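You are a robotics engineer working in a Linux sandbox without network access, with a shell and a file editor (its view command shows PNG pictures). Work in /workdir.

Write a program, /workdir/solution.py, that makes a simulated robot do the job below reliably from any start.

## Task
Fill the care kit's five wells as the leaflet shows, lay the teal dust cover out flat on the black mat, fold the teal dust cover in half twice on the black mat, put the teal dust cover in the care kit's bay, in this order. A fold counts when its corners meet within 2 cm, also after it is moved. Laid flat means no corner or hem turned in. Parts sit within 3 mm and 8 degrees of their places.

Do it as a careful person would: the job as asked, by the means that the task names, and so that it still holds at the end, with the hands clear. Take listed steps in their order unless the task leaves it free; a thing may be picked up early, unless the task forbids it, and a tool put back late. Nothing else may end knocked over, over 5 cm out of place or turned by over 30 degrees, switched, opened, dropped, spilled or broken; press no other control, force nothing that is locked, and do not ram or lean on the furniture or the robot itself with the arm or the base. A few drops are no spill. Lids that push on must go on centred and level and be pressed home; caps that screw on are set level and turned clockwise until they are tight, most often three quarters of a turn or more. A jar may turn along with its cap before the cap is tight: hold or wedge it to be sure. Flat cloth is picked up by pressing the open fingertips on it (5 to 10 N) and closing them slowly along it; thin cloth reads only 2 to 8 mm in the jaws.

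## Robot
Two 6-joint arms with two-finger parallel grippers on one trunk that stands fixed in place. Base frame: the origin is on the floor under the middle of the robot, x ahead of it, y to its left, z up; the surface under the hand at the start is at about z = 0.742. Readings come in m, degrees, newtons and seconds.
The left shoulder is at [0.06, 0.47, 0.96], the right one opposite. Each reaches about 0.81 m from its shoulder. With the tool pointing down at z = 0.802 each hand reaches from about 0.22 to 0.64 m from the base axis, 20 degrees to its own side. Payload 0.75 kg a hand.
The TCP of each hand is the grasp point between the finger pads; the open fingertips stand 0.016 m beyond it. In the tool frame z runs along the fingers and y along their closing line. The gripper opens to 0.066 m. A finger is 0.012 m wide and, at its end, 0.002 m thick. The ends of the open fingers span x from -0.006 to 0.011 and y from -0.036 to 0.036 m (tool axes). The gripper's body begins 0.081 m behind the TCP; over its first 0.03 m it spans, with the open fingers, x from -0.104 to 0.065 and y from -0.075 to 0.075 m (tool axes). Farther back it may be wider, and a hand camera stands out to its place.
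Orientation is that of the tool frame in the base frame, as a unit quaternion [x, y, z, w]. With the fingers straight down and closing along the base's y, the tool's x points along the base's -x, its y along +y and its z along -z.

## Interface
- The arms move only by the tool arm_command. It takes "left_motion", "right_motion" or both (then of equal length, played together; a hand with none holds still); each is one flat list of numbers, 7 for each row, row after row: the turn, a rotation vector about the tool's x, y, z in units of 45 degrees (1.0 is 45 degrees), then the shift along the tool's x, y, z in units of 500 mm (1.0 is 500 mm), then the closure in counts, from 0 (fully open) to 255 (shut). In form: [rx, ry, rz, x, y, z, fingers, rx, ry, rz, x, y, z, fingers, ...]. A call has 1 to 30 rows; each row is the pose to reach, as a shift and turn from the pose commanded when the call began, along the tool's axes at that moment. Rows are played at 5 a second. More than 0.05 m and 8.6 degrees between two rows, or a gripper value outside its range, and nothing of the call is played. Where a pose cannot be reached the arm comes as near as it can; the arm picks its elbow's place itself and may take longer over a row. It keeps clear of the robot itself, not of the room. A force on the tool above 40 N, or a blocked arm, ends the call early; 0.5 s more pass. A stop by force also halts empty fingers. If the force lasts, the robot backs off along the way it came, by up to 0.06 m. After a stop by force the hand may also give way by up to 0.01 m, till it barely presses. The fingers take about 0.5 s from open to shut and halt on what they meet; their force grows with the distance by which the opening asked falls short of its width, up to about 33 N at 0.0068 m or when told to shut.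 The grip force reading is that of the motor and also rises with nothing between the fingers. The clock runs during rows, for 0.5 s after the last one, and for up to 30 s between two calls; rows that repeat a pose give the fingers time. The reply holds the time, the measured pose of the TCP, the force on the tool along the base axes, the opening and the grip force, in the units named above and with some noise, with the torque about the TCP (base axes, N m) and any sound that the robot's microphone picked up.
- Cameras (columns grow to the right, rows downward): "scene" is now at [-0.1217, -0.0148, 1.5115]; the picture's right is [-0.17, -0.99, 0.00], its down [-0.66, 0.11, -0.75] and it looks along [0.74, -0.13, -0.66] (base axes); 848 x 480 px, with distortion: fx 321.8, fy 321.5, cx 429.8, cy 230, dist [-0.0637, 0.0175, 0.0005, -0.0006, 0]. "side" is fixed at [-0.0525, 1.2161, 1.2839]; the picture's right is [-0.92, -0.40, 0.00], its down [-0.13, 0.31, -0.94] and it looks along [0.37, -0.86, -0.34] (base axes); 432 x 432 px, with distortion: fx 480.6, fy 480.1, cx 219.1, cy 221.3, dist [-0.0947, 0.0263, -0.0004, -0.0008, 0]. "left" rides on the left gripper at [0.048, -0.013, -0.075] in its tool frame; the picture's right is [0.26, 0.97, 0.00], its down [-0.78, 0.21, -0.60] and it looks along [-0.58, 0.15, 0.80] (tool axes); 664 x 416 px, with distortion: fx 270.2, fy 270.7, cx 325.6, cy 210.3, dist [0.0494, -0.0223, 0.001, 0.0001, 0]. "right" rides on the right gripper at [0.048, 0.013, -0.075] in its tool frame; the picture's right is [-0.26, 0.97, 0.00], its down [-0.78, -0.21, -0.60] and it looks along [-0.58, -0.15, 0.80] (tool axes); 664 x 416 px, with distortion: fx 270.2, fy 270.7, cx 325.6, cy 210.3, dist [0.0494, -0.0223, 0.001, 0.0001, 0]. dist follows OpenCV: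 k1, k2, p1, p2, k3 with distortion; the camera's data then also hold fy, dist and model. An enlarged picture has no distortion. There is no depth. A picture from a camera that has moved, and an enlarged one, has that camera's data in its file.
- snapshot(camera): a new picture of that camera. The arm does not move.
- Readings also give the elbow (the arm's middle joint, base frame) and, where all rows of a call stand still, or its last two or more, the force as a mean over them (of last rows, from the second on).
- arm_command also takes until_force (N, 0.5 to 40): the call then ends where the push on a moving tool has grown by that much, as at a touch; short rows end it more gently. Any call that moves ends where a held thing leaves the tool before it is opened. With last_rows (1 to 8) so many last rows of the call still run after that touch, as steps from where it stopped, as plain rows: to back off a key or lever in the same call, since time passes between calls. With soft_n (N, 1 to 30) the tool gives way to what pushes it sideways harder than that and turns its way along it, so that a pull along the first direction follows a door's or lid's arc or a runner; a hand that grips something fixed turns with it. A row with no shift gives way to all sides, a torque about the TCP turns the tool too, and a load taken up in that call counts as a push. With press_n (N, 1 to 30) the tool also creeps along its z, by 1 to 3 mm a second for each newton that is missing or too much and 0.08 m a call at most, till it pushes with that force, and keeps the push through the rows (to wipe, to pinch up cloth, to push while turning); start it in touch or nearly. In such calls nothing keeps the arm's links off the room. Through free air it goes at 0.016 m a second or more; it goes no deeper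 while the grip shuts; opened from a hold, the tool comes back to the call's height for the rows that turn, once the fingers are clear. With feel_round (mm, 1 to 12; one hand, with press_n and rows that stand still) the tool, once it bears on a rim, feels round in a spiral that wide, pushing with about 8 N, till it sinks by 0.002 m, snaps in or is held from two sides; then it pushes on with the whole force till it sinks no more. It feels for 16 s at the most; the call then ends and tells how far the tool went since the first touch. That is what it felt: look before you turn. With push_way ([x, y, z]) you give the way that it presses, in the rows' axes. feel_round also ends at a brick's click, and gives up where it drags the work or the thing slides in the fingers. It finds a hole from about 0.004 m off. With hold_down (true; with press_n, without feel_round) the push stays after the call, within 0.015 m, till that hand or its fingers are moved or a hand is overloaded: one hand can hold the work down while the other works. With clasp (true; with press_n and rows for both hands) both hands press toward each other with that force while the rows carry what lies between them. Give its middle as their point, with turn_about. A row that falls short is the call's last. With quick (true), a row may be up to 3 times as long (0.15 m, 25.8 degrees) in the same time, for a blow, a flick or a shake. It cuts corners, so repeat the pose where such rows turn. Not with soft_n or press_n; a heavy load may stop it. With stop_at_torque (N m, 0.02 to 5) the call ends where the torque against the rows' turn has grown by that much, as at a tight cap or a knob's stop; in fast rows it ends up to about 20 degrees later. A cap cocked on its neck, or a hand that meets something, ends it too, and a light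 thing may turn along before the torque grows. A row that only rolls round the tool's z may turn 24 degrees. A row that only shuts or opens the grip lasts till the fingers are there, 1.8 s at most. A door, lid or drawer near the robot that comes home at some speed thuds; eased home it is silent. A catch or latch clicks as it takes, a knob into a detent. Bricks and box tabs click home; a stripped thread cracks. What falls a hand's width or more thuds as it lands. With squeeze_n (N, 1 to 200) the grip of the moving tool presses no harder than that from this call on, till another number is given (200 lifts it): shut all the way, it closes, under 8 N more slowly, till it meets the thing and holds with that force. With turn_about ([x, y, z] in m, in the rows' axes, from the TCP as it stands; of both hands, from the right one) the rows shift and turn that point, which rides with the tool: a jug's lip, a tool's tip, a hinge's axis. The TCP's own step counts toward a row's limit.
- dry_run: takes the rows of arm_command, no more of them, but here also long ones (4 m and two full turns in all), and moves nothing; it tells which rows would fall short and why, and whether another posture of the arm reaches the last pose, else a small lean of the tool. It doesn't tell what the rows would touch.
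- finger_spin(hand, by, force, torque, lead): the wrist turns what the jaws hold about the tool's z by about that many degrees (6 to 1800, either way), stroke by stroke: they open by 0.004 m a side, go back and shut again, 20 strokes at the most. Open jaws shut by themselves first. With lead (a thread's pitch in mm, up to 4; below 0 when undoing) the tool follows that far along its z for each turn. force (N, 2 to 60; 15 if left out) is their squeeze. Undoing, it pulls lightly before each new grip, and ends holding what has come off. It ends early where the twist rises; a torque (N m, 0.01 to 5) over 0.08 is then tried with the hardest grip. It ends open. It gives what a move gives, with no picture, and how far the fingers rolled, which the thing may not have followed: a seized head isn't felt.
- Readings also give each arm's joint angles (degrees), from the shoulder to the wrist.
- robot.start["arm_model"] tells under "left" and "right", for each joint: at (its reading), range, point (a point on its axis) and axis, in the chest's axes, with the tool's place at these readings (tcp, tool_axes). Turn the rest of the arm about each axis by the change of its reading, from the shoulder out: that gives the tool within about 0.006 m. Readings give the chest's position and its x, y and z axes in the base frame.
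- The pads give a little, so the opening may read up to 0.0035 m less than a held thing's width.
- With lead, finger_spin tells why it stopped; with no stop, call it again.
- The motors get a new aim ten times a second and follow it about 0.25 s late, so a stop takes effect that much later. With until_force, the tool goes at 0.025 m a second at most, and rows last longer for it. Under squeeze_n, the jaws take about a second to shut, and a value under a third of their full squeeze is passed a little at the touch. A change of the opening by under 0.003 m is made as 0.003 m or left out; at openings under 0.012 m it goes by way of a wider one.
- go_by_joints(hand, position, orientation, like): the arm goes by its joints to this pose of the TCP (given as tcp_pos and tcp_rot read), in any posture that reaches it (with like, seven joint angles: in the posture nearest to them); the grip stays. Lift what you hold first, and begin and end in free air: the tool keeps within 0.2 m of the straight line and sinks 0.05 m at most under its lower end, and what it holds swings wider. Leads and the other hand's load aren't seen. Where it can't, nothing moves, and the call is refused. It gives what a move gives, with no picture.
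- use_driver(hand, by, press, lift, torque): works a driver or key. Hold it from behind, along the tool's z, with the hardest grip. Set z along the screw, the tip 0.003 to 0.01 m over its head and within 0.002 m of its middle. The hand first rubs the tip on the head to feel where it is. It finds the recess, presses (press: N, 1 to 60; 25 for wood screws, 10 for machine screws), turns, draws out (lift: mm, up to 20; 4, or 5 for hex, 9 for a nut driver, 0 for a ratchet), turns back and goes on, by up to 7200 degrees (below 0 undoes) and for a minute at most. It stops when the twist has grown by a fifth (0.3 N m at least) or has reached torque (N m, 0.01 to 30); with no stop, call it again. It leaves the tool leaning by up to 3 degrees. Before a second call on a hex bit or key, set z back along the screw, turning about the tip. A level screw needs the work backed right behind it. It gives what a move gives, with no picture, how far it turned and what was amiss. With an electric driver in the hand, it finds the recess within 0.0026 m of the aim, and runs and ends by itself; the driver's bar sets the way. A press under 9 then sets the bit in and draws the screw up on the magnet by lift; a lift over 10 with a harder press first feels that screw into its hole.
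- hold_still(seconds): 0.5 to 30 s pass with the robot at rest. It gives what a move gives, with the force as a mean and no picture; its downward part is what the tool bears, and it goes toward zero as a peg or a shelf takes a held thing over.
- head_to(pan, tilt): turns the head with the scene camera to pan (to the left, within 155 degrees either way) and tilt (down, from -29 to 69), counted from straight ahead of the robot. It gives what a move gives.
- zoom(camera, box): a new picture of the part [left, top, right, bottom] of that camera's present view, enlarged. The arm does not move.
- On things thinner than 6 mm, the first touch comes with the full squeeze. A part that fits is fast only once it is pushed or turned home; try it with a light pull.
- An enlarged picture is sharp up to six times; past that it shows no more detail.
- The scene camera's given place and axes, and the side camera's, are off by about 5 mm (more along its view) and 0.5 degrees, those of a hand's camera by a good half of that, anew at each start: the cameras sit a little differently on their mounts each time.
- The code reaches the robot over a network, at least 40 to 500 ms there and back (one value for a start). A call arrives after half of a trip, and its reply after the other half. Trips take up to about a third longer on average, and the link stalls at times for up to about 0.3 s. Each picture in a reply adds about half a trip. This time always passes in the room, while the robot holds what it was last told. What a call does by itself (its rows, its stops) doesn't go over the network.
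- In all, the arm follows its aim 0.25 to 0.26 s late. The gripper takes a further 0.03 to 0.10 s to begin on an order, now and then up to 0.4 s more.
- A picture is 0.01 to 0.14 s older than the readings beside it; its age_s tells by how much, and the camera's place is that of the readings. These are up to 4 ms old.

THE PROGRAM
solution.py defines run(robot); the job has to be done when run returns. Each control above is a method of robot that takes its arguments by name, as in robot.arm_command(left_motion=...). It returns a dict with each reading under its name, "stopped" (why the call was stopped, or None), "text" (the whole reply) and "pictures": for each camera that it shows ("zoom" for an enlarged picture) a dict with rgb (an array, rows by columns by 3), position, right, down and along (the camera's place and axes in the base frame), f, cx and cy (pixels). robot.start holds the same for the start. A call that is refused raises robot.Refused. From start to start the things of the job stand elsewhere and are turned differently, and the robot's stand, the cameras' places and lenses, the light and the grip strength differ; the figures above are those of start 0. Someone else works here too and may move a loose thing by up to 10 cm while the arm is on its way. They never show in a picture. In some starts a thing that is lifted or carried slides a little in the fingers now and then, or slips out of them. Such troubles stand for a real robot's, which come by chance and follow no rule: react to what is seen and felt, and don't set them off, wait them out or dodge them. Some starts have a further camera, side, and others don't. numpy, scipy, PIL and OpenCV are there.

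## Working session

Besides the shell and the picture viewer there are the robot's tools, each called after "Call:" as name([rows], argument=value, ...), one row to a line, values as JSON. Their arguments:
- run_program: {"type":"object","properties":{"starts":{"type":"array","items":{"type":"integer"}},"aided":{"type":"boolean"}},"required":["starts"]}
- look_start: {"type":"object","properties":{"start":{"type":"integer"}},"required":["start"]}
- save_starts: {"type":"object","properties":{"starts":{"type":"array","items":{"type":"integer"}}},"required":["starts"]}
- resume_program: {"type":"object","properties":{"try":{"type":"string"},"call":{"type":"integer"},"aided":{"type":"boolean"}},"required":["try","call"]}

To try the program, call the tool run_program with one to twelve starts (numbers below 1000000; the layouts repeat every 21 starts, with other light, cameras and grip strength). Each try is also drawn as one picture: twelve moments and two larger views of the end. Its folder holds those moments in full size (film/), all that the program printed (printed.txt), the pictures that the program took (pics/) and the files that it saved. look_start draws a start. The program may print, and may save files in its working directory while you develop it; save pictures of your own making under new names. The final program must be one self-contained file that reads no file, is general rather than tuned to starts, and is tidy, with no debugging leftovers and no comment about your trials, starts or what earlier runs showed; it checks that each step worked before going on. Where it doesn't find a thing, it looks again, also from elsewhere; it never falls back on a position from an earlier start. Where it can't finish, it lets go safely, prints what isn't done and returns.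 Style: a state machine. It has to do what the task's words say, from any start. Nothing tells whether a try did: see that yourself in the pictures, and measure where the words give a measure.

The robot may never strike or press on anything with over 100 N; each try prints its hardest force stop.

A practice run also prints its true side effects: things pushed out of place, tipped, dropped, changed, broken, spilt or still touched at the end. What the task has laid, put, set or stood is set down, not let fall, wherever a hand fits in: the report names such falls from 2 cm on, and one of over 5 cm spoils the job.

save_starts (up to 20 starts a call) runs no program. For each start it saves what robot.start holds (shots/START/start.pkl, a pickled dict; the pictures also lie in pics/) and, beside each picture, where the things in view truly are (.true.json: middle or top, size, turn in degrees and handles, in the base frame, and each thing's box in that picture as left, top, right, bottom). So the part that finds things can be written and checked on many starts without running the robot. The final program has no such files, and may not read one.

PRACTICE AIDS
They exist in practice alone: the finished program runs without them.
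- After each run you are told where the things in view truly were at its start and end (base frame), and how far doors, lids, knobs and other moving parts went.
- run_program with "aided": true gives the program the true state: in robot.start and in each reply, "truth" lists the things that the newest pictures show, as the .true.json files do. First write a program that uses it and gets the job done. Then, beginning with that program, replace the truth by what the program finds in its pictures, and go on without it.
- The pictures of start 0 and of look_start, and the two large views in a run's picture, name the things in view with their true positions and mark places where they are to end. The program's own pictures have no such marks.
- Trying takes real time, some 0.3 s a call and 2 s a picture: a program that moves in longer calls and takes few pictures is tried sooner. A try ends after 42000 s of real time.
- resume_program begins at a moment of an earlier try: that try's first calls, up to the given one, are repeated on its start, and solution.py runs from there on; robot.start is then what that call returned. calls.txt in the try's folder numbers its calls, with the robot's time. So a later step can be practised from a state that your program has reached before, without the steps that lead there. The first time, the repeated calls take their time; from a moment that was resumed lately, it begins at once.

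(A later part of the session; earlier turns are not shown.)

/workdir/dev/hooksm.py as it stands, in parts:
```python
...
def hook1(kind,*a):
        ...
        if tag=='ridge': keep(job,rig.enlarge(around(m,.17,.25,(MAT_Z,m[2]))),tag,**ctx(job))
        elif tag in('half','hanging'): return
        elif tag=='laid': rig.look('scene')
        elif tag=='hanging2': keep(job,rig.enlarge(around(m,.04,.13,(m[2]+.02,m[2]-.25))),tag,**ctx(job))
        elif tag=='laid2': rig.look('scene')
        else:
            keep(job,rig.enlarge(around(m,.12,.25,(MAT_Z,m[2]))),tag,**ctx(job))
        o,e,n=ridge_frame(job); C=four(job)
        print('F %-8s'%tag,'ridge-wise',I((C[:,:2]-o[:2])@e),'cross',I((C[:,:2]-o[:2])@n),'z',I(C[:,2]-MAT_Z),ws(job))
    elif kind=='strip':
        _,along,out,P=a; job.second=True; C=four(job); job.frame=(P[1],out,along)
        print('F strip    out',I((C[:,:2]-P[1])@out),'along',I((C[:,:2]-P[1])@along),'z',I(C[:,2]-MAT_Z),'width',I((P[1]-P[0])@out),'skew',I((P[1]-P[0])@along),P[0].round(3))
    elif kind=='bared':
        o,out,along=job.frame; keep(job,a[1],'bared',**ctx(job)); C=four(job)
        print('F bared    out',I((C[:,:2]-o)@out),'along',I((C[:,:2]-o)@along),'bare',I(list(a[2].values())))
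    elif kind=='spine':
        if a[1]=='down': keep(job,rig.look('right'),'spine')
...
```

```bash
cd /workdir; for s in 0 1 2 3 4 5 7 8 10 11 12 13; do echo "#### $s"; grep -E "^F (CYCLE|flat|bared|undrawn|laid2|draped|mat|spine|bay)|TROUBLE|SLIP|Traceback|Error|STATE fold_once" runs/119_start$s/out.txt | awk '/F bared/{b=$0;next} {if(b){print b; b=""} print}' | sed 's/ridge-wise/rw/; s/   */ /g; s/, /,/g' | cut -c1-130; done
```

```text
#### 0
F CYCLE (7,0.064)
== STATE fold_once 106 t 254
F flat z [4,1,1,15] sides [310,307,435,424]
F bared out [-18,-13,-12,-9] along [216,219,-210,-217] bare [8,8]
F undrawn out [15,18,11,12] along [185,188,-185,-187]
F laid2 rw [33,39,-25,-23] cross [181,182,172,180] z [6,1,1,1] [2.1,4.4]
F draped [[-3,-27,6],[-4,-33,1],[7,31,1],[-1,29,1]] GAP 65 plan 65 top 34 
F spine w 2.9 tip [0,2,13]
F mat [[4,-28,7],[-5,-32,1],[4,31,1],[-3,28,2]] GAP 64 plan 64 top 38 
F spine w 2.9 tip [2,0,12]
F spine w 3.6 tip [3,1,14]
F bay [[9,-26,10],[-2,-31,3],[-5,30,3],[-3,26,4]] GAP 61 plan 61 top 33 from bay [-93,81]
F CYCLE (11,0.064)
#### 1
F CYCLE (7,0.064)
== STATE fold_once 78 t 194
F flat z [2,4,2,1] sides [310,316,437,423]
F bared out [-18,-14,-11,-9] along [215,220,-212,-217] bare [8,8]
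F undrawn out [10,-14,26,-9] along [191,219,-179,-217]
F laid2 rw [-17,-86,22,-236] cross [208,247,184,217] z [2,1,1,1] [2.2,1.4]
F draped [[7,-62,2],[-33,7,1],[31,-101,1],[-5,156,1]] GAP 260 plan 260 top 34 
F spine w 2.2 tip [-1,0,12]
F mat [[13,-65,4],[-36,8,1],[30,-101,1],[-7,158,1]] GAP 262 plan 262 top 37 
F spine w 1.9 tip [3,-2,9]
F spine w 1.9 tip [4,-2,9]
TROUBLE the fingers do not get hold of the whole packet
F CYCLE (11,0.064)
== STATE fold_once 245 t 546
F flat z [2,1,1,6] sides [307,310,436,430]
F bared out [-25,-16,-14,-11] along [218,215,-211,-221] bare [10,7]
F undrawn out [7,9,15,17] along [187,186,-182,-188]
F laid2 rw [-2,10,17,18] cross [189,186,177,185] z [12,9,1,2] [2.2,3.6]
F draped [[-4,13,12],[-1,1,9],[7,-6,1],[-1,-8,2]] GAP 25 plan 22 top 36 
F spine w 3.4 tip [0,0,12]
F mat [[-5,12,11],[-3,1,9],[9,-4,2],[-1,-8,2]] GAP 23 plan 21 top 29 
F spine w 3.6 tip [3,-1,12]
F bay [[-2,9,15],[-1,2,13],[2,-3,3],[1,-7,5]] GAP 19 plan 16 top 30 from bay [-112,81]
#### 2
F CYCLE (11,0.064)
#### 3
F CYCLE (11,0.056)
== STATE fold_once 67 t 183
F flat z [1,7,4,7] sides [311,311,435,421]
F bared out [-11,-12,-15,-10] along [214,222,-215,-216] bare [7,7]
F undrawn out [-1,1,-1,5] along [201,206,-201,-196]
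F laid2 rw [-1,6,6,7] cross [-192,-198,-199,-197] z [1,2,9,4] [2.1,4.4]
F draped [[5,-6,1],[-1,1,2],[-3,2,9],[-1,2,4]] GAP 13 plan 10 top 28 
F spine w 3.0 tip [0,1,12]
F mat [[4,-6,1],[-3,0,2],[2,4,10],[-3,2,4]] GAP 13 plan 11 top 22 
F spine w 8.0 tip [5,-1,11]
F bay [[-4,-9,11],[-4,-5,22],[11,18,13],[-4,-4,25]] GAP 31 plan 31 top 27 from bay [36,110]
F CYCLE (7,0.064)
== STATE fold_once 262 t 593
F flat z [1,11,1,14] sides [308,308,435,421]
F bared out [-10,-9,-16,-13] along [210,218,-213,-217] bare [8,9]
F undrawn out [16,18,5,10] along [180,188,-190,-187]
F laid2 rw [13,21,2,8] cross [-176,-186,-185,-187] z [1,2,5,3] [3.9,3.0]
F draped [[8,2,1],[-2,11,2],[-2,-9,5],[-4,-3,3]] GAP 20 plan 20 top 39 
F spine w 4.1 tip [0,1,14]
F mat [[8,0,1],[-1,11,2],[-2,-9,6],[-4,-3,3]] GAP 20 plan 20 top 22 
F spine w 3.7 tip [3,-1,10]
F bay [[1,2,3],[-1,9,5],[0,-5,11],[0,-5,8]] GAP 15 plan 14 top 38 from bay [17,108]
#### 4
F CYCLE (11,0.056)
== STATE fold_once 86 t 248
F flat z [1,4,6,13] sides [308,309,433,418]
F bared out [-16,-15,-33,-18] along [210,225,-223,-212] bare [11,14]
F undrawn out [-7,-6,-12,2] along [197,213,-203,-190]
F laid2 rw [-41,-17,5,21] cross [-166,-209,-193,-182] z [13,1,8,1] [1.9,3.5]
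F draped [[20,-34,13],[-22,-8,1],[-6,13,8],[7,29,1]] GAP 65 plan 64 top 32 
F spine w 4.1 tip [0,2,14]
F mat [[20,-34,12],[-22,-9,1],[-4,15,16],[5,28,1]] GAP 65 plan 64 top 21 
F spine w 8.4 tip [5,-1,9]
F bay [[19,-26,4],[-12,-15,34],[-3,16,17],[-4,26,5]] GAP 56 plan 56 top 34 from bay [20,101]
F CYCLE (7,0.064)
#### 5
F CYCLE (7,0.064)
== STATE fold_once 75 t 181
F flat z [1,1,2,3] sides [309,307,437,423]
F bared out [-13,-14,-13,-15] along [213,218,-214,-215] bare [6,6]
F undrawn out [1,1,12,7] along [201,202,-189,-189]
F laid2 rw [6,-11,29,26] cross [-183,-207,-180,-177] z [1,1,4,1] [2.4,3.2]
F draped [[3,-6,1],[-21,-23,1],[8,16,4],[10,13,1]] GAP 48 plan 48 top 40 
F spine w 4.2 tip [1,2,16]
F mat [[3,-6,1],[-22,-23,1],[8,15,4],[10,14,1]] GAP 49 plan 49 top 19 
F spine w 4.9 tip [5,0,13]
F bay [[-10,-6,6],[-12,-26,26],[10,17,6],[12,14,3]] GAP 52 plan 48 top 32 from bay [24,105]
F CYCLE (11,0.064)
== STATE fold_once 258 t 572
F flat z [5,11,1,4] sides [307,280,433,418]
F bared out [-40,-22,-35,-6] along [216,219,-215,-217] bare [22,25]
TROUBLE the hems of the first fold do not lie as they should
F CYCLE (11,0.056)
#### 7
F CYCLE (11,0.064)
== STATE fold_once 177 t 474
F flat z [1,8,1,1] sides [314,309,437,397]
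F bared out [-15,-10,-6,-12] along [212,217,-212,-191] bare [7,8]
F undrawn out [2,9,16,1] along [193,193,-185,-169]
SLIP the load slipped out of the fingers
F CYCLE (11,0.056)
#### 8
F CYCLE (11,0.056)
== STATE fold_once 68 t 189
F flat z [1,1,1,3] sides [310,310,437,431]
F bared out [-18,-12,-14,-12] along [216,219,-214,-218] bare [9,9]
F undrawn out [-6,1,10,3] along [203,203,-188,-200]
F laid2 rw [-9,6,13,4] cross [201,202,182,201] z [6,4,1,3] [1.9,6.8]
F draped [[-4,13,6],[-5,-2,4],[14,-10,1],[-4,0,3]] GAP 29 plan 29 top 27 
F spine w 0.0 tip [0,0,13]
F mat [[-4,12,6],[-6,-2,5],[15,-10,1],[-5,0,3]] GAP 29 plan 29 top 21 
F spine w 2.5 tip [3,2,15]
F spine w 1.9 tip [5,-4,9]
TROUBLE the fingers do not get hold of the whole packet
F CYCLE (7,0.064)
== STATE fold_once 228 t 531
F flat z [1,1,1,4] sides [309,310,433,408]
F bared out [-34,-20,-32,0] along [219,218,-215,-214] bare [19,19]
F undrawn out [-15,-19,-8,1] along [202,216,-193,-214]
F laid2 rw [-16,-131,-26,-72] cross [203,244,198,241] z [6,1,4,4] [2.2,1.9]
F draped [[19,-45,6],[-23,69,1],[24,-34,4],[-20,10,4]] GAP 122 plan 122 top 33 
F spine w 2.2 tip [1,0,13]
F mat [[29,-48,4],[-28,70,1],[25,-33,6],[-25,11,5]] GAP 132 plan 132 top 37 
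F spine w 1.9 tip [3,-3,9]
F spine w 1.9 tip [4,-4,9]
TROUBLE the fingers do not get hold of the whole packet
#### 10
F CYCLE (11,0.064)
== STATE fold_once 86 t 224
F flat z [11,7,6,7] sides [308,314,432,416]
F bared out [-14,-14,-17,-14] along [215,216,-214,-216] bare [7,9]
F undrawn out [0,0,7,13] along [201,201,-191,-185]
F laid2 rw [17,6,11,30] cross [-183,-195,-193,-182] z [1,6,12,1] [2.0,2.0]
F draped [[5,1,1],[-7,-10,6],[-5,-5,12],[6,14,1]] GAP 27 plan 27 top 33 
F spine w 3.4 tip [-1,0,12]
F mat [[2,0,1],[-9,-10,6],[2,-5,14],[5,15,3]] GAP 28 plan 28 top 27 
F spine w 6.8 tip [3,0,12]
F bay [[-1,1,3],[-6,-13,12],[9,-3,17],[-1,14,7]] GAP 28 plan 27 top 28 from bay [20,109]
F CYCLE (11,0.056)
SLIP the load slipped out of the fingers
#### 11
F CYCLE (7,0.064)
== STATE fold_once 106 t 287
F flat z [2,13,3,2] sides [304,312,437,426]
F bared out [-13,-8,-14,-12] along [215,219,-212,-219] bare [8,9]
F undrawn out [4,1,9,12] along [200,206,-187,-190]
F laid2 rw [2,-25,17,20] cross [-185,-215,-181,-183] z [1,9,7,5] [2.1,2.5]
F draped [[6,-1,1],[-23,-29,9],[10,13,7],[8,17,5]] GAP 55 plan 55 top 32 
F spine w 2.8 tip [-1,2,13]
F mat [[6,-2,1],[-23,-28,8],[10,13,7],[8,17,5]] GAP 55 plan 55 top 24 
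F spine w 2.8 tip [2,-1,8]
F spine w 2.8 tip [4,-1,9]
TROUBLE the fingers do not get hold of the whole packet
F CYCLE (11,0.064)
#### 12
F CYCLE (11,0.056)
SLIP the load slipped out of the fingers
== STATE fold_once 169 t 486
F flat z [1,15,4,6] sides [302,308,438,423]
F bared out [-17,-14,-18,-15] along [217,218,-213,-218] bare [7,8]
F undrawn out [-6,-7,-3,3] along [206,206,-196,-199]
F laid2 rw [-51,-20,6,13] cross [-180,-199,-198,-201] z [3,1,6,4] [2.4,3.9]
F draped [[14,-38,3],[-4,-7,1],[-3,19,6],[-6,26,4]] GAP 67 plan 67 top 32 
F spine w 4.2 tip [1,1,14]
F mat [[11,-39,1],[-7,-9,1],[6,23,5],[-10,25,4]] GAP 67 plan 67 top 31 
F spine w 2.7 tip [3,-1,9]
F spine w 2.9 tip [5,-1,10]
TROUBLE the fingers do not get hold of the whole packet
#### 13
F CYCLE (11,0.064)
== STATE fold_once 78 t 212
F flat z [1,7,6,17] sides [314,310,437,418]
F bared out [-16,-13,-15,-11] along [209,218,-217,-218] bare [10,7]
F undrawn out [13,21,9,11] along [183,183,-192,-193]
F laid2 rw [-3,37,35,32] cross [198,178,174,179] z [4,8,1,5] [2.1,3.4]
F draped [[-16,28,4],[5,-12,8],[8,-10,1],[3,-6,5]] GAP 45 plan 45 top 39 
F spine w 3.4 tip [-1,0,12]
F mat [[-6,23,8],[2,-10,8],[3,-9,1],[0,-5,6]] GAP 34 plan 34 top 27 
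F spine w 8.6 tip [2,-2,9]
F bay [[2,20,11],[0,-9,10],[0,-7,3],[-2,-4,9]] GAP 29 plan 29 top 26 from bay [-90,95]
F CYCLE (11,0.056)
```

```bash
cd /workdir; ls dev; wc -l dev/p*.py
```

```text
004_start0.pkl
004_start3.pkl
a1.py
a2.py
a3.py
a4.py
a5.py
a6.py
a7.py
an86.py
an86b.py
b1.py
b10.py
b11.py
b12.py
b13.py
b14.py
b2.py
b3.py
b4.py
b5.py
b6.py
b7.py
b8.py
b9.py
cache
corners.py
crop.py
cur.py
devkit.py
drawc.py
dry.py
e1.py
e2.py
e3.py
e4.py
e5.py
e6.py
e7.py
edge0.py
exp1.py
exp10.py
exp11.py
exp12.py
exp13.py
exp14.py
exp15.py
exp16.py
exp17.py
exp18.py
exp19.py
exp2.py
exp20.py
exp21.py
exp22.py
exp23.py
exp24.py
exp25.py
exp26.py
exp27.py
exp28.py
exp29.py
exp3.py
exp30.py
exp31.py
exp32.py
exp33.py
exp34.py
exp35.py
exp36.py
exp37.py
exp38.py
exp39.py
exp4.py
exp40.py
exp41.py
exp42.py
exp43.py
exp44.py
exp45.py
exp47.py
exp48.py
exp49.py
exp5.py
exp51.py
exp52.py
exp53.py
exp54.py
exp55.py
exp56.py
exp6.py
exp7.py
exp8.py
exp9.py
expa.py
expq.py
flat.py
hem1.py
hooksm.py
hooksx.py
insp.py
jl.py
jl2.py
kin0.py
lays.sh
lays2.py
lib0.py
mk.sh
mock.py
mock10.py
mock13.py
mock15.py
mock23.py
mock32.py
mock34.py
mock39.py
mock40.py
mock45.py
mock47.py
mock48.py
mock50.py
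mock51.py
mock52.py
mock8.py
mock9.py
mockq.py
names.py
off.py
old
old_p7_083.txt
old_p7_085.txt
old_p7_Q.txt
old_p7_X.txt
old_p7s_Q.txt
old_p8_083.txt
old_p8_085.txt
old_p8_Q.txt
old_p8_Q2.txt
old_p8_X.txt
old_p8_jib.txt
old_p8c_MM1.txt
old_p8c_MM4.txt
old_p8c_V9.txt
old_p8c_V9b.txt
old_p8c_X2.txt
old_p8c_X3.txt
p1_base.py
p2_arm.py
p3_survey.py
p4_plan.py
p5_items.py
p6_cloth.py
p7_moves.py
p7_pinch.py
p7_stroke.py
p8a_items.py
p8b.txt
p8b_spread.py
p8c_fold.py
pk.py
post.sh
run10.py
run8.py
run9.py
t.py
t1.py
t2.py
t3.py
view.py
vis0.py
   168 dev/p1_base.py
   335 dev/p2_arm.py
   181 dev/p3_survey.py
   139 dev/p4_plan.py
   238 dev/p5_items.py
   178 dev/p6_cloth.py
   119 dev/p7_moves.py
   254 dev/p7_pinch.py
    75 dev/p7_stroke.py
   359 dev/p8a_items.py
   174 dev/p8b_spread.py
   277 dev/p8c_fold.py
    12 dev/pk.py
  2509 total
```

```bash
cd /workdir/dev; cat p8c_fold.py
```

```text
    # ------------------------------------------------------------ folding and stowing

    def see_folded(self, size, tag):
        """The cloth's outline, which has to be about a rectangle of this size."""
        self.park()
        cloth = self.see_cloth(tag)
        sides = cloth.rectangle()[2]
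        if abs(sides - size).max() > 0.07 or not 0.75 < cloth.area / size.prod() < 1.45:
            raise Trouble("the dust cover has come out of its fold")
        return cloth

    def take_best(self, options):
        """Pinches in the best of these ways that keeps the hands apart; returns the pinches, or None after a miss."""
        choices = sorted(itertools.product(*options.values()), key=lambda plans: sum(plan.cost for plan in plans))
        for plans in choices:
            if len(plans) == 1 or between_hands(plans[0].pose(), plans[1].pose(), plans[0].opening) > 0.02:
                pinches = dict(zip(options, plans))
                return pinches if self.take(pinches, 3) else None
        raise Trouble("the hands cannot pinch the dust cover where it lies")

    def drape(self, pinches, goal, facing, hang):
        """Lifts the ridge between two pinches till both halves hang, and draws them over the table's edge onto the mat.

        The ridge ends at the goal, facing this way.
        """
        rig, toward = self.rig, way(facing)
        start = (rig["left"].tip + rig["right"].tip)[:2] / 2
        turn = wrap(facing + 90 - heading(pinches["left"].point - pinches["right"].point))
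        slant = np.degrees(0.035 / length(pinches["left"].point - pinches["right"].point))
        first, edge = turn - facing + np.clip(facing, -slant, slant), goal - toward * (goal[0] - BEFORE_TABLE) / toward[0]
        carry(rig, held_path(rig, pinches, [(start, 0.1, 0)]), 0.1)
        hook("ridge", self, "half", pinches)
        carry(rig, held_path(rig, pinches, [(start + share * (edge - start), hang + 0.05, share * first)
                                            for share in np.linspace(0, 1, 9)]), 0.11)
        rig.wait(0.6)
        hook("pairs", self, "hanging")
        carry(rig, held_path(rig, pinches, [(edge + share * (goal - edge), rise * hang, np.interp(share, [0.16, 0.7], [first, turn]))
                                            for share, rise in DRAPE]), 0.09)
        hook("pairs", self, "laid")

    def leave_fold(self, aways, opening):
        """Lets go of the fold, and moves the hands apart."""
        rig = self.rig
        apart = unit(rig["left"].tip - rig["right"].tip)[:2]
        let_go(rig, dict.fromkeys(HANDS, aways), opening)
        rig.move({name: [leaned(rig[name], rig[name].tip + at(0.03 * SIDE[name] * apart, 0.02), rig[name].pose[1])] for name in HANDS})

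    def fold_once(self):
        """Both hands pinch up the line midway between the long hems, and lay the halves down with their hems toward the robot."""
        rig, cloth = self.rig, self.cloth
        self.far, self.ironed = "left" if self.mat.centre[1] > 0 else "right", False
        side, box, corners, options = SIDE[self.far], cloth.box(), cloth.corners(), {}
        across, along = unit(box[1] - box[0]), unit(box[0] - box[3])
        for name, ends in zip(HANDS, (corners[:2], corners[:1:-1])):
            out = SIDE[name] * along
            hems = [cloth.edge(end - 0.06 * out, sign * across) for end, sign in zip(ends, (-1, 1))]
            middle = cloth.edge(np.mean(hems, 0) + 0.06 * out - STAGGER * across, out)
            plans = pinch_options(rig[name], middle - INSET * out, heading(across), 0.052, (1, 1), 0, self.blocks)
            options[name] = list(itertools.islice(plans, 3))
        hook("flat", self)
        pinches = self.take_best(options)
        if pinches is None:
            return "inspect"
        hook("ridge", self, "ridge", pinches)
        self.drape(pinches, CREASE_AT * [1, side], side * STRIP_TURN, 0.135)
        self.tail = CREASE_AT * [1, side] - 0.15 * way(side * STRIP_TURN)
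        self.leave_fold(way(side * STRIP_TURN), 0.04)
        return "bare_hem"

    def see_strip(self):
        """The middles of the strip's closed edge and of its hems, and the way from the former to the latter."""
        cloth = self.see_folded(STRIP, "strip")
        middle, along, sides = cloth.rectangle()
        along = along * np.sign(along[1])
        out, points = normal_of(along), []
        for sign in (-1, 1):
            ends = [cloth.edge(middle + 0.04 * sign * out + end * sides[1] / 2 * along, end * along) for end in (-1, 1)]
            points.append(cloth.edge(np.mean(ends, 0) + 0.03 * sign * out, sign * out))
        hook("strip", self, along, out, points)
        return *points, out

    def see_bare(self, hem, out, aside):
        """How much of the lower hem lies bare, so far to the left and to the right of its middle."""
        spots = {name: hem - SIDE[name] * aside * normal_of(out) for name in HANDS}
        camera = self.rig.enlarge(at([spot + a * normal_of(out) + b * out for spot in spots.values()
                                      for a in (-0.04, 0.04) for b in (-0.05, 0.04)], MAT_Z))
        bare = {name: hem_band(camera, spot, out)[1] for name, spot in spots.items()}
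        hook("bared", self, camera, bare)
        return bare

    def bare_hem(self):
        """Both hands slide the strip's upper layer toward the closed edge, till a narrow band of the lower one lies bare."""
        rig, (crease, hem, out) = self.rig, self.see_strip()
        bare, draws = self.see_bare(hem, out, 0.06), {}
        for name in HANDS:
            spot = crease + DRAW_INSET * out - SIDE[name] * DRAW_APART * normal_of(out)
            draws[name] = next(pinch_options(rig[name], spot, heading(out) + 90, DRAW_OPENING, (2, 2), 0, self.blocks), None)
        if min(bare.values()) < BARING - 0.0015 and None not in draws.values():
            travel(rig, {name: plan.pose(0.03) for name, plan in draws.items()}, self.blocks, DRAW_OPENING)
            touch_down(rig, draws)
            for _ in range(4):
                short = {name: BARING - width + 0.001 * (not width) for name, width in bare.items() if width < BARING - 0.001}
                if short:
                    draw_back(rig, draws, {name: -(lack + 0.0005) * out for name, lack in short.items()})
                    bare = self.see_bare(hem, out, 0.06)
            rig.move({name: [lifted(rig[name], rig[name].pose, MAT_Z + 0.06)] for name in HANDS}, 0.06)
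        return "fold_twice"

    def crease_middle(self, crease, out):
        """The middle of the closed edge, going by where the strip's two ends are now."""
        along, ends = normal_of(out), []
        for sign in (-1, 1):
            spot = crease + 0.04 * out + sign * 0.195 * along
            ends.append(hem_band(self.rig.enlarge(at(spot + 0.06 * np.array([[-1, -1], [-1, 1], [1, -1], [1, 1]]), MAT_Z)),
                                 spot, sign * along)[0])
        hook("note", "ends", (np.array(ends) - crease) @ along)
        return crease + along * ((np.mean(ends, 0) - crease) @ along)

    def fold_twice(self):
        """One hand pinches both hems at their middle, from the bare band; the other the closed edge opposite. Then they drape it."""
        rig, far, near, (crease, hem, out) = self.rig, self.far, OTHER[self.far], self.see_strip()
        bare = min(self.see_bare(hem, out, HEM_OPENING / 2).values())
        if not 0.004 < bare < 0.02:
            raise Trouble("the hems of the first fold do not lie as they should")
        hems = Pinch(hem - (bare + HEM_INSET) * out, heading(-out), HEM_TILT, HEM_OPENING, (1, 1))
        travel(rig, {near: hems.pose(0.025)}, self.blocks, hems.opening)
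        hems.point = hem_band(rig.look(near), hem, out)[0] - (bare + HEM_INSET) * out
        hook("note", "hand camera", (hems.point - hem) @ out + bare + HEM_INSET)
        level_off(rig, {near: hems})
        touch_down(rig, {near: hems}, HEM_PRESS)
        gather(rig, {near: hems}, HEM_PRESS)
        rig.jaws([near], 0.0)
        hook("undrawn", self)
        closed = Pinch(self.crease_middle(crease, out) + CREASE_INSET * out, heading(-out), 0, CREASE_OPENING, (2, 2))
        pinches = {far: closed, near: hems}
        travel(rig, {far: closed.pose(0.045)}, self.blocks, closed.opening)
        level_off(rig, {far: closed})
        touch_down(rig, {far: closed})
        gather(rig, {far: closed})
        lift_pinch(rig, pinches)
        hook("ridge", self, "ridge2", pinches)
        toward = way(self.spine_way())
        self.drape(pinches, PACKET_FROM + [abs(toward) @ [PACKET[1], PACKET[0] / 2], 0.04 * toward[1]], self.spine_way(), 0.19)
        self.tail = rig[near].tip[:2] - 0.19 * toward
        return "take_spine"

    def spine_way(self):
        """The way that the packet's spine is to face: toward the case, as far as the mat leaves room behind it."""
        return np.interp(self.mat.centre[1], [-0.18, -0.08, 0.07], [-5, -15, -37])

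    def plan_handover(self):
        """The left hand's pose, leaning out of the way, and the right hand's pinch beside it at the middle of the spine."""
        left, right = self.rig["left"], self.rig["right"]
        along = unit(left.tip - right.tip)[:2]
        plans = list(pinch_options(right, (left.tip + right.tip)[:2] / 2, heading(along) + 90, SPINE_OPENING, (4, 4), 0, self.blocks))
        for lean, plan in itertools.product(range(0, 50, 5), plans):
            pose = leaned(left, left.tip + 0.01 * UP, rot(at(normal_of(along), 0.0) * math.radians(lean)) @ left.pose[1], 0.585)
            if min(between_hands(pose, plan.pose(rise), 0.01) for rise in (0.0, 0.04)) > 0.014:
                try:
                    self.rig.trace({"right": self.trail_path(plan)}, 0.2, 60, {"right": right.posture(*plan.pose())})
                    hook("note", "handover", lean, plan.azimuth, plan.tilt)
                    return pose, plan
                except Trouble:
                    continue
        raise Trouble("the right hand cannot take the packet over")

    def grip_spine(self, plan):
        """Lowers the right hand's jaws astride the raised spine and shuts them; False unless they hold all its layers."""
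        rig = self.rig
        rig.move({"right": [plan.pose(0.04)]}, 0.06, opening=plan.opening)
        rig.move({"right": [plan.pose(0.002)]}, 0.04)
        hook("spine", self, "down")
        for opening in np.linspace(plan.opening, 0.0, 3)[1:]:
            rig.follow({"right": [rig["right"].q] + [rig["right"].nearest(*plan.pose(0.002, width), rig["right"].q)
                                                     for width in np.linspace(rig["right"].opening, opening, 5)[1:]]}, opening)
        rig.jaws(["right"], 0.0)
        hook("spine", self, "shut")
        return rig["right"].opening > FOUR_LAYERS

    def take_spine(self):
        """While the left hand keeps the spine up, the right one pinches its middle, so that it stands there; then both let go."""
        rig = self.rig
        hook("stack", self, "draped")
        pose, self.spine = self.plan_handover()
        let_go(rig, {"right": np.zeros(2)}, 0.024)
        carry(rig, {"left": [pose]}, 0.04)
        self.hover_over_spine()
        self.grip_spine(self.spine)
        draw_out(rig, ["left"], 0.02)
        self.park(["left"])
        hook("stack", self, "handed")
        rig.jaws(["right"], 0.024, 5)
        rig.move({"right": [self.spine.pose(0.045)]}, 0.04)
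        return "stow"

    def hover_over_spine(self):
        """Turns the right hand as its pinch on the spine needs it, well away from the left hand, and then brings it there."""
        rig, (pos, axes) = self.rig, self.spine.pose(0.04)
        aside = pos + at(0.07 * unit(pos - rig["left"].tip)[:2], 0.02), axes
        travel(rig, {"right": aside}, self.blocks, self.spine.opening, 0.83)
        rig.move({"right": [(pos, axes)]}, 0.08)

    def trail_path(self, plan):
        """Poses that lead the packet by this pinch on its spine low over the rim and squarely into the bay."""
        end, start, out, paths = self.kit.bay + SPINE_IN_BAY, plan.point, way(self.spine_way()), []
        shares = np.linspace(0, 1, 25)[:, None]
        for swerve in np.arange(0.0, 0.13, 0.01):
            knots = start, start + 0.09 * out, end + [swerve, 0.5 * (start[1] - end[1])], end
            spots = sum(math.comb(3, k) * shares ** k * (1 - shares) ** (3 - k) * knot for k, knot in enumerate(knots))
            tail, turns = start - TRAIL * out, []
            for spot in spots:
                tail = spot - TRAIL * unit(spot - tail)
                turns.append(wrap(heading(spot - tail) - heading(out)))
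            paths.append((abs(wrap(heading(out) + turns[-1] + 90)), swerve, spots, turns))
        *_, spots, turns = min(paths)
        heights = np.minimum(np.interp(spots[:, 1] - self.kit.bay[1], *INTO_BAY), 0.02 + 0.8 * length(spots - start))
        return [leaned(self.rig["right"], at(spot, MAT_Z + height),
                       rot([math.radians(BAY_LEAN) * max(0.0, 2 * share - 1), 0, 0])
                       @ attitude(plan.azimuth + turn, plan.tilt * max(0.0, 1 - 2 * share)), 0.58)
                for spot, height, turn, share in zip(spots, heights, turns, shares[:, 0])]

    def stow(self):
        """The right hand takes the packet by its spine and trails it into the bay, so that the corners stay stacked."""
        rig = self.rig
        hook("stack", self, "mat")
        self.see_kit()
        out, spine = way(self.spine_way()), self.spine
        inner = int(np.sign(way(spine.azimuth - 90) @ out))
        for reach in (0.011, 0.017):
            if self.grip_spine(Pinch(spine.point + reach * out, spine.azimuth, spine.tilt, 0.06, (0, 4)[::inner], inner * reach / 0.03)):
                break
            rig.jaws(["right"], 0.024, 5)
        else:
            raise Trouble("the fingers do not get hold of the whole packet")
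        carry(rig, {"right": self.trail_path(self.spine)}, 0.09)
        hook("stack", self, "laid")
        self.tail = self.kit.bay + [0.07 * SIDE[OTHER[self.far]], 0.1]
        let_go(rig, {"right": np.array([0.0, 1.0])}, 0.02)
        self.park()
        hook("bay", self)
        hook("stack", self, "bay")
        return None

    def leave_cloth(self):
        """After a fold that has gone wrong."""
        self.put_down(HANDS)
        return "unfold"

    def unfold(self):
        """Pinches the top layer of the folded cloth near its loose corners, so that it falls open when lifted."""
        self.park()
        cloth, options = self.see_cloth("unfold"), []
        blocks = [block for block in self.blocks if block.aside(cloth.centre) > 0]
        for corner, name, jaw_way in itertools.product(cloth.corners(), HANDS, range(0, 180, 30)):
            spot = corner + 0.06 * unit(cloth.centre - corner)
            for plan in itertools.islice(pinch_options(self.rig[name], spot, jaw_way, 0.05, (3, 3), 0, blocks), 1):
                missed = sum(length(point - spot) < 0.03 for point in self.missed)
                options.append((0.3 * plan.cost + missed + 20 * length(spot - self.tail), name, plan))
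        if not options:
            raise Trouble("no hand can pinch the dust cover where it lies")
        _, name, plan = min(options, key=lambda option: option[0])
        if not self.take({name: plan}, 2):
            return "unfold"
        self.holder = name
        carry(self.rig, {name: [upright(self.rig[name], at(plan.point, 1.05), plan.azimuth)]}, 0.15)
        return "trail"

    def recover(self):
        """After a slip: trails what one hand still holds, or else looks afresh."""
        held = [name for name in HANDS if holds(self.rig[name])]
        if not held:
            self.put_down(HANDS)
            return "inspect"
        self.holder = held[0] if len(held) == 1 else self.far or held[0]
        let_go(self.rig, {OTHER[self.holder]: np.zeros(2)})
        self.park([OTHER[self.holder]])
        return "trail"
```

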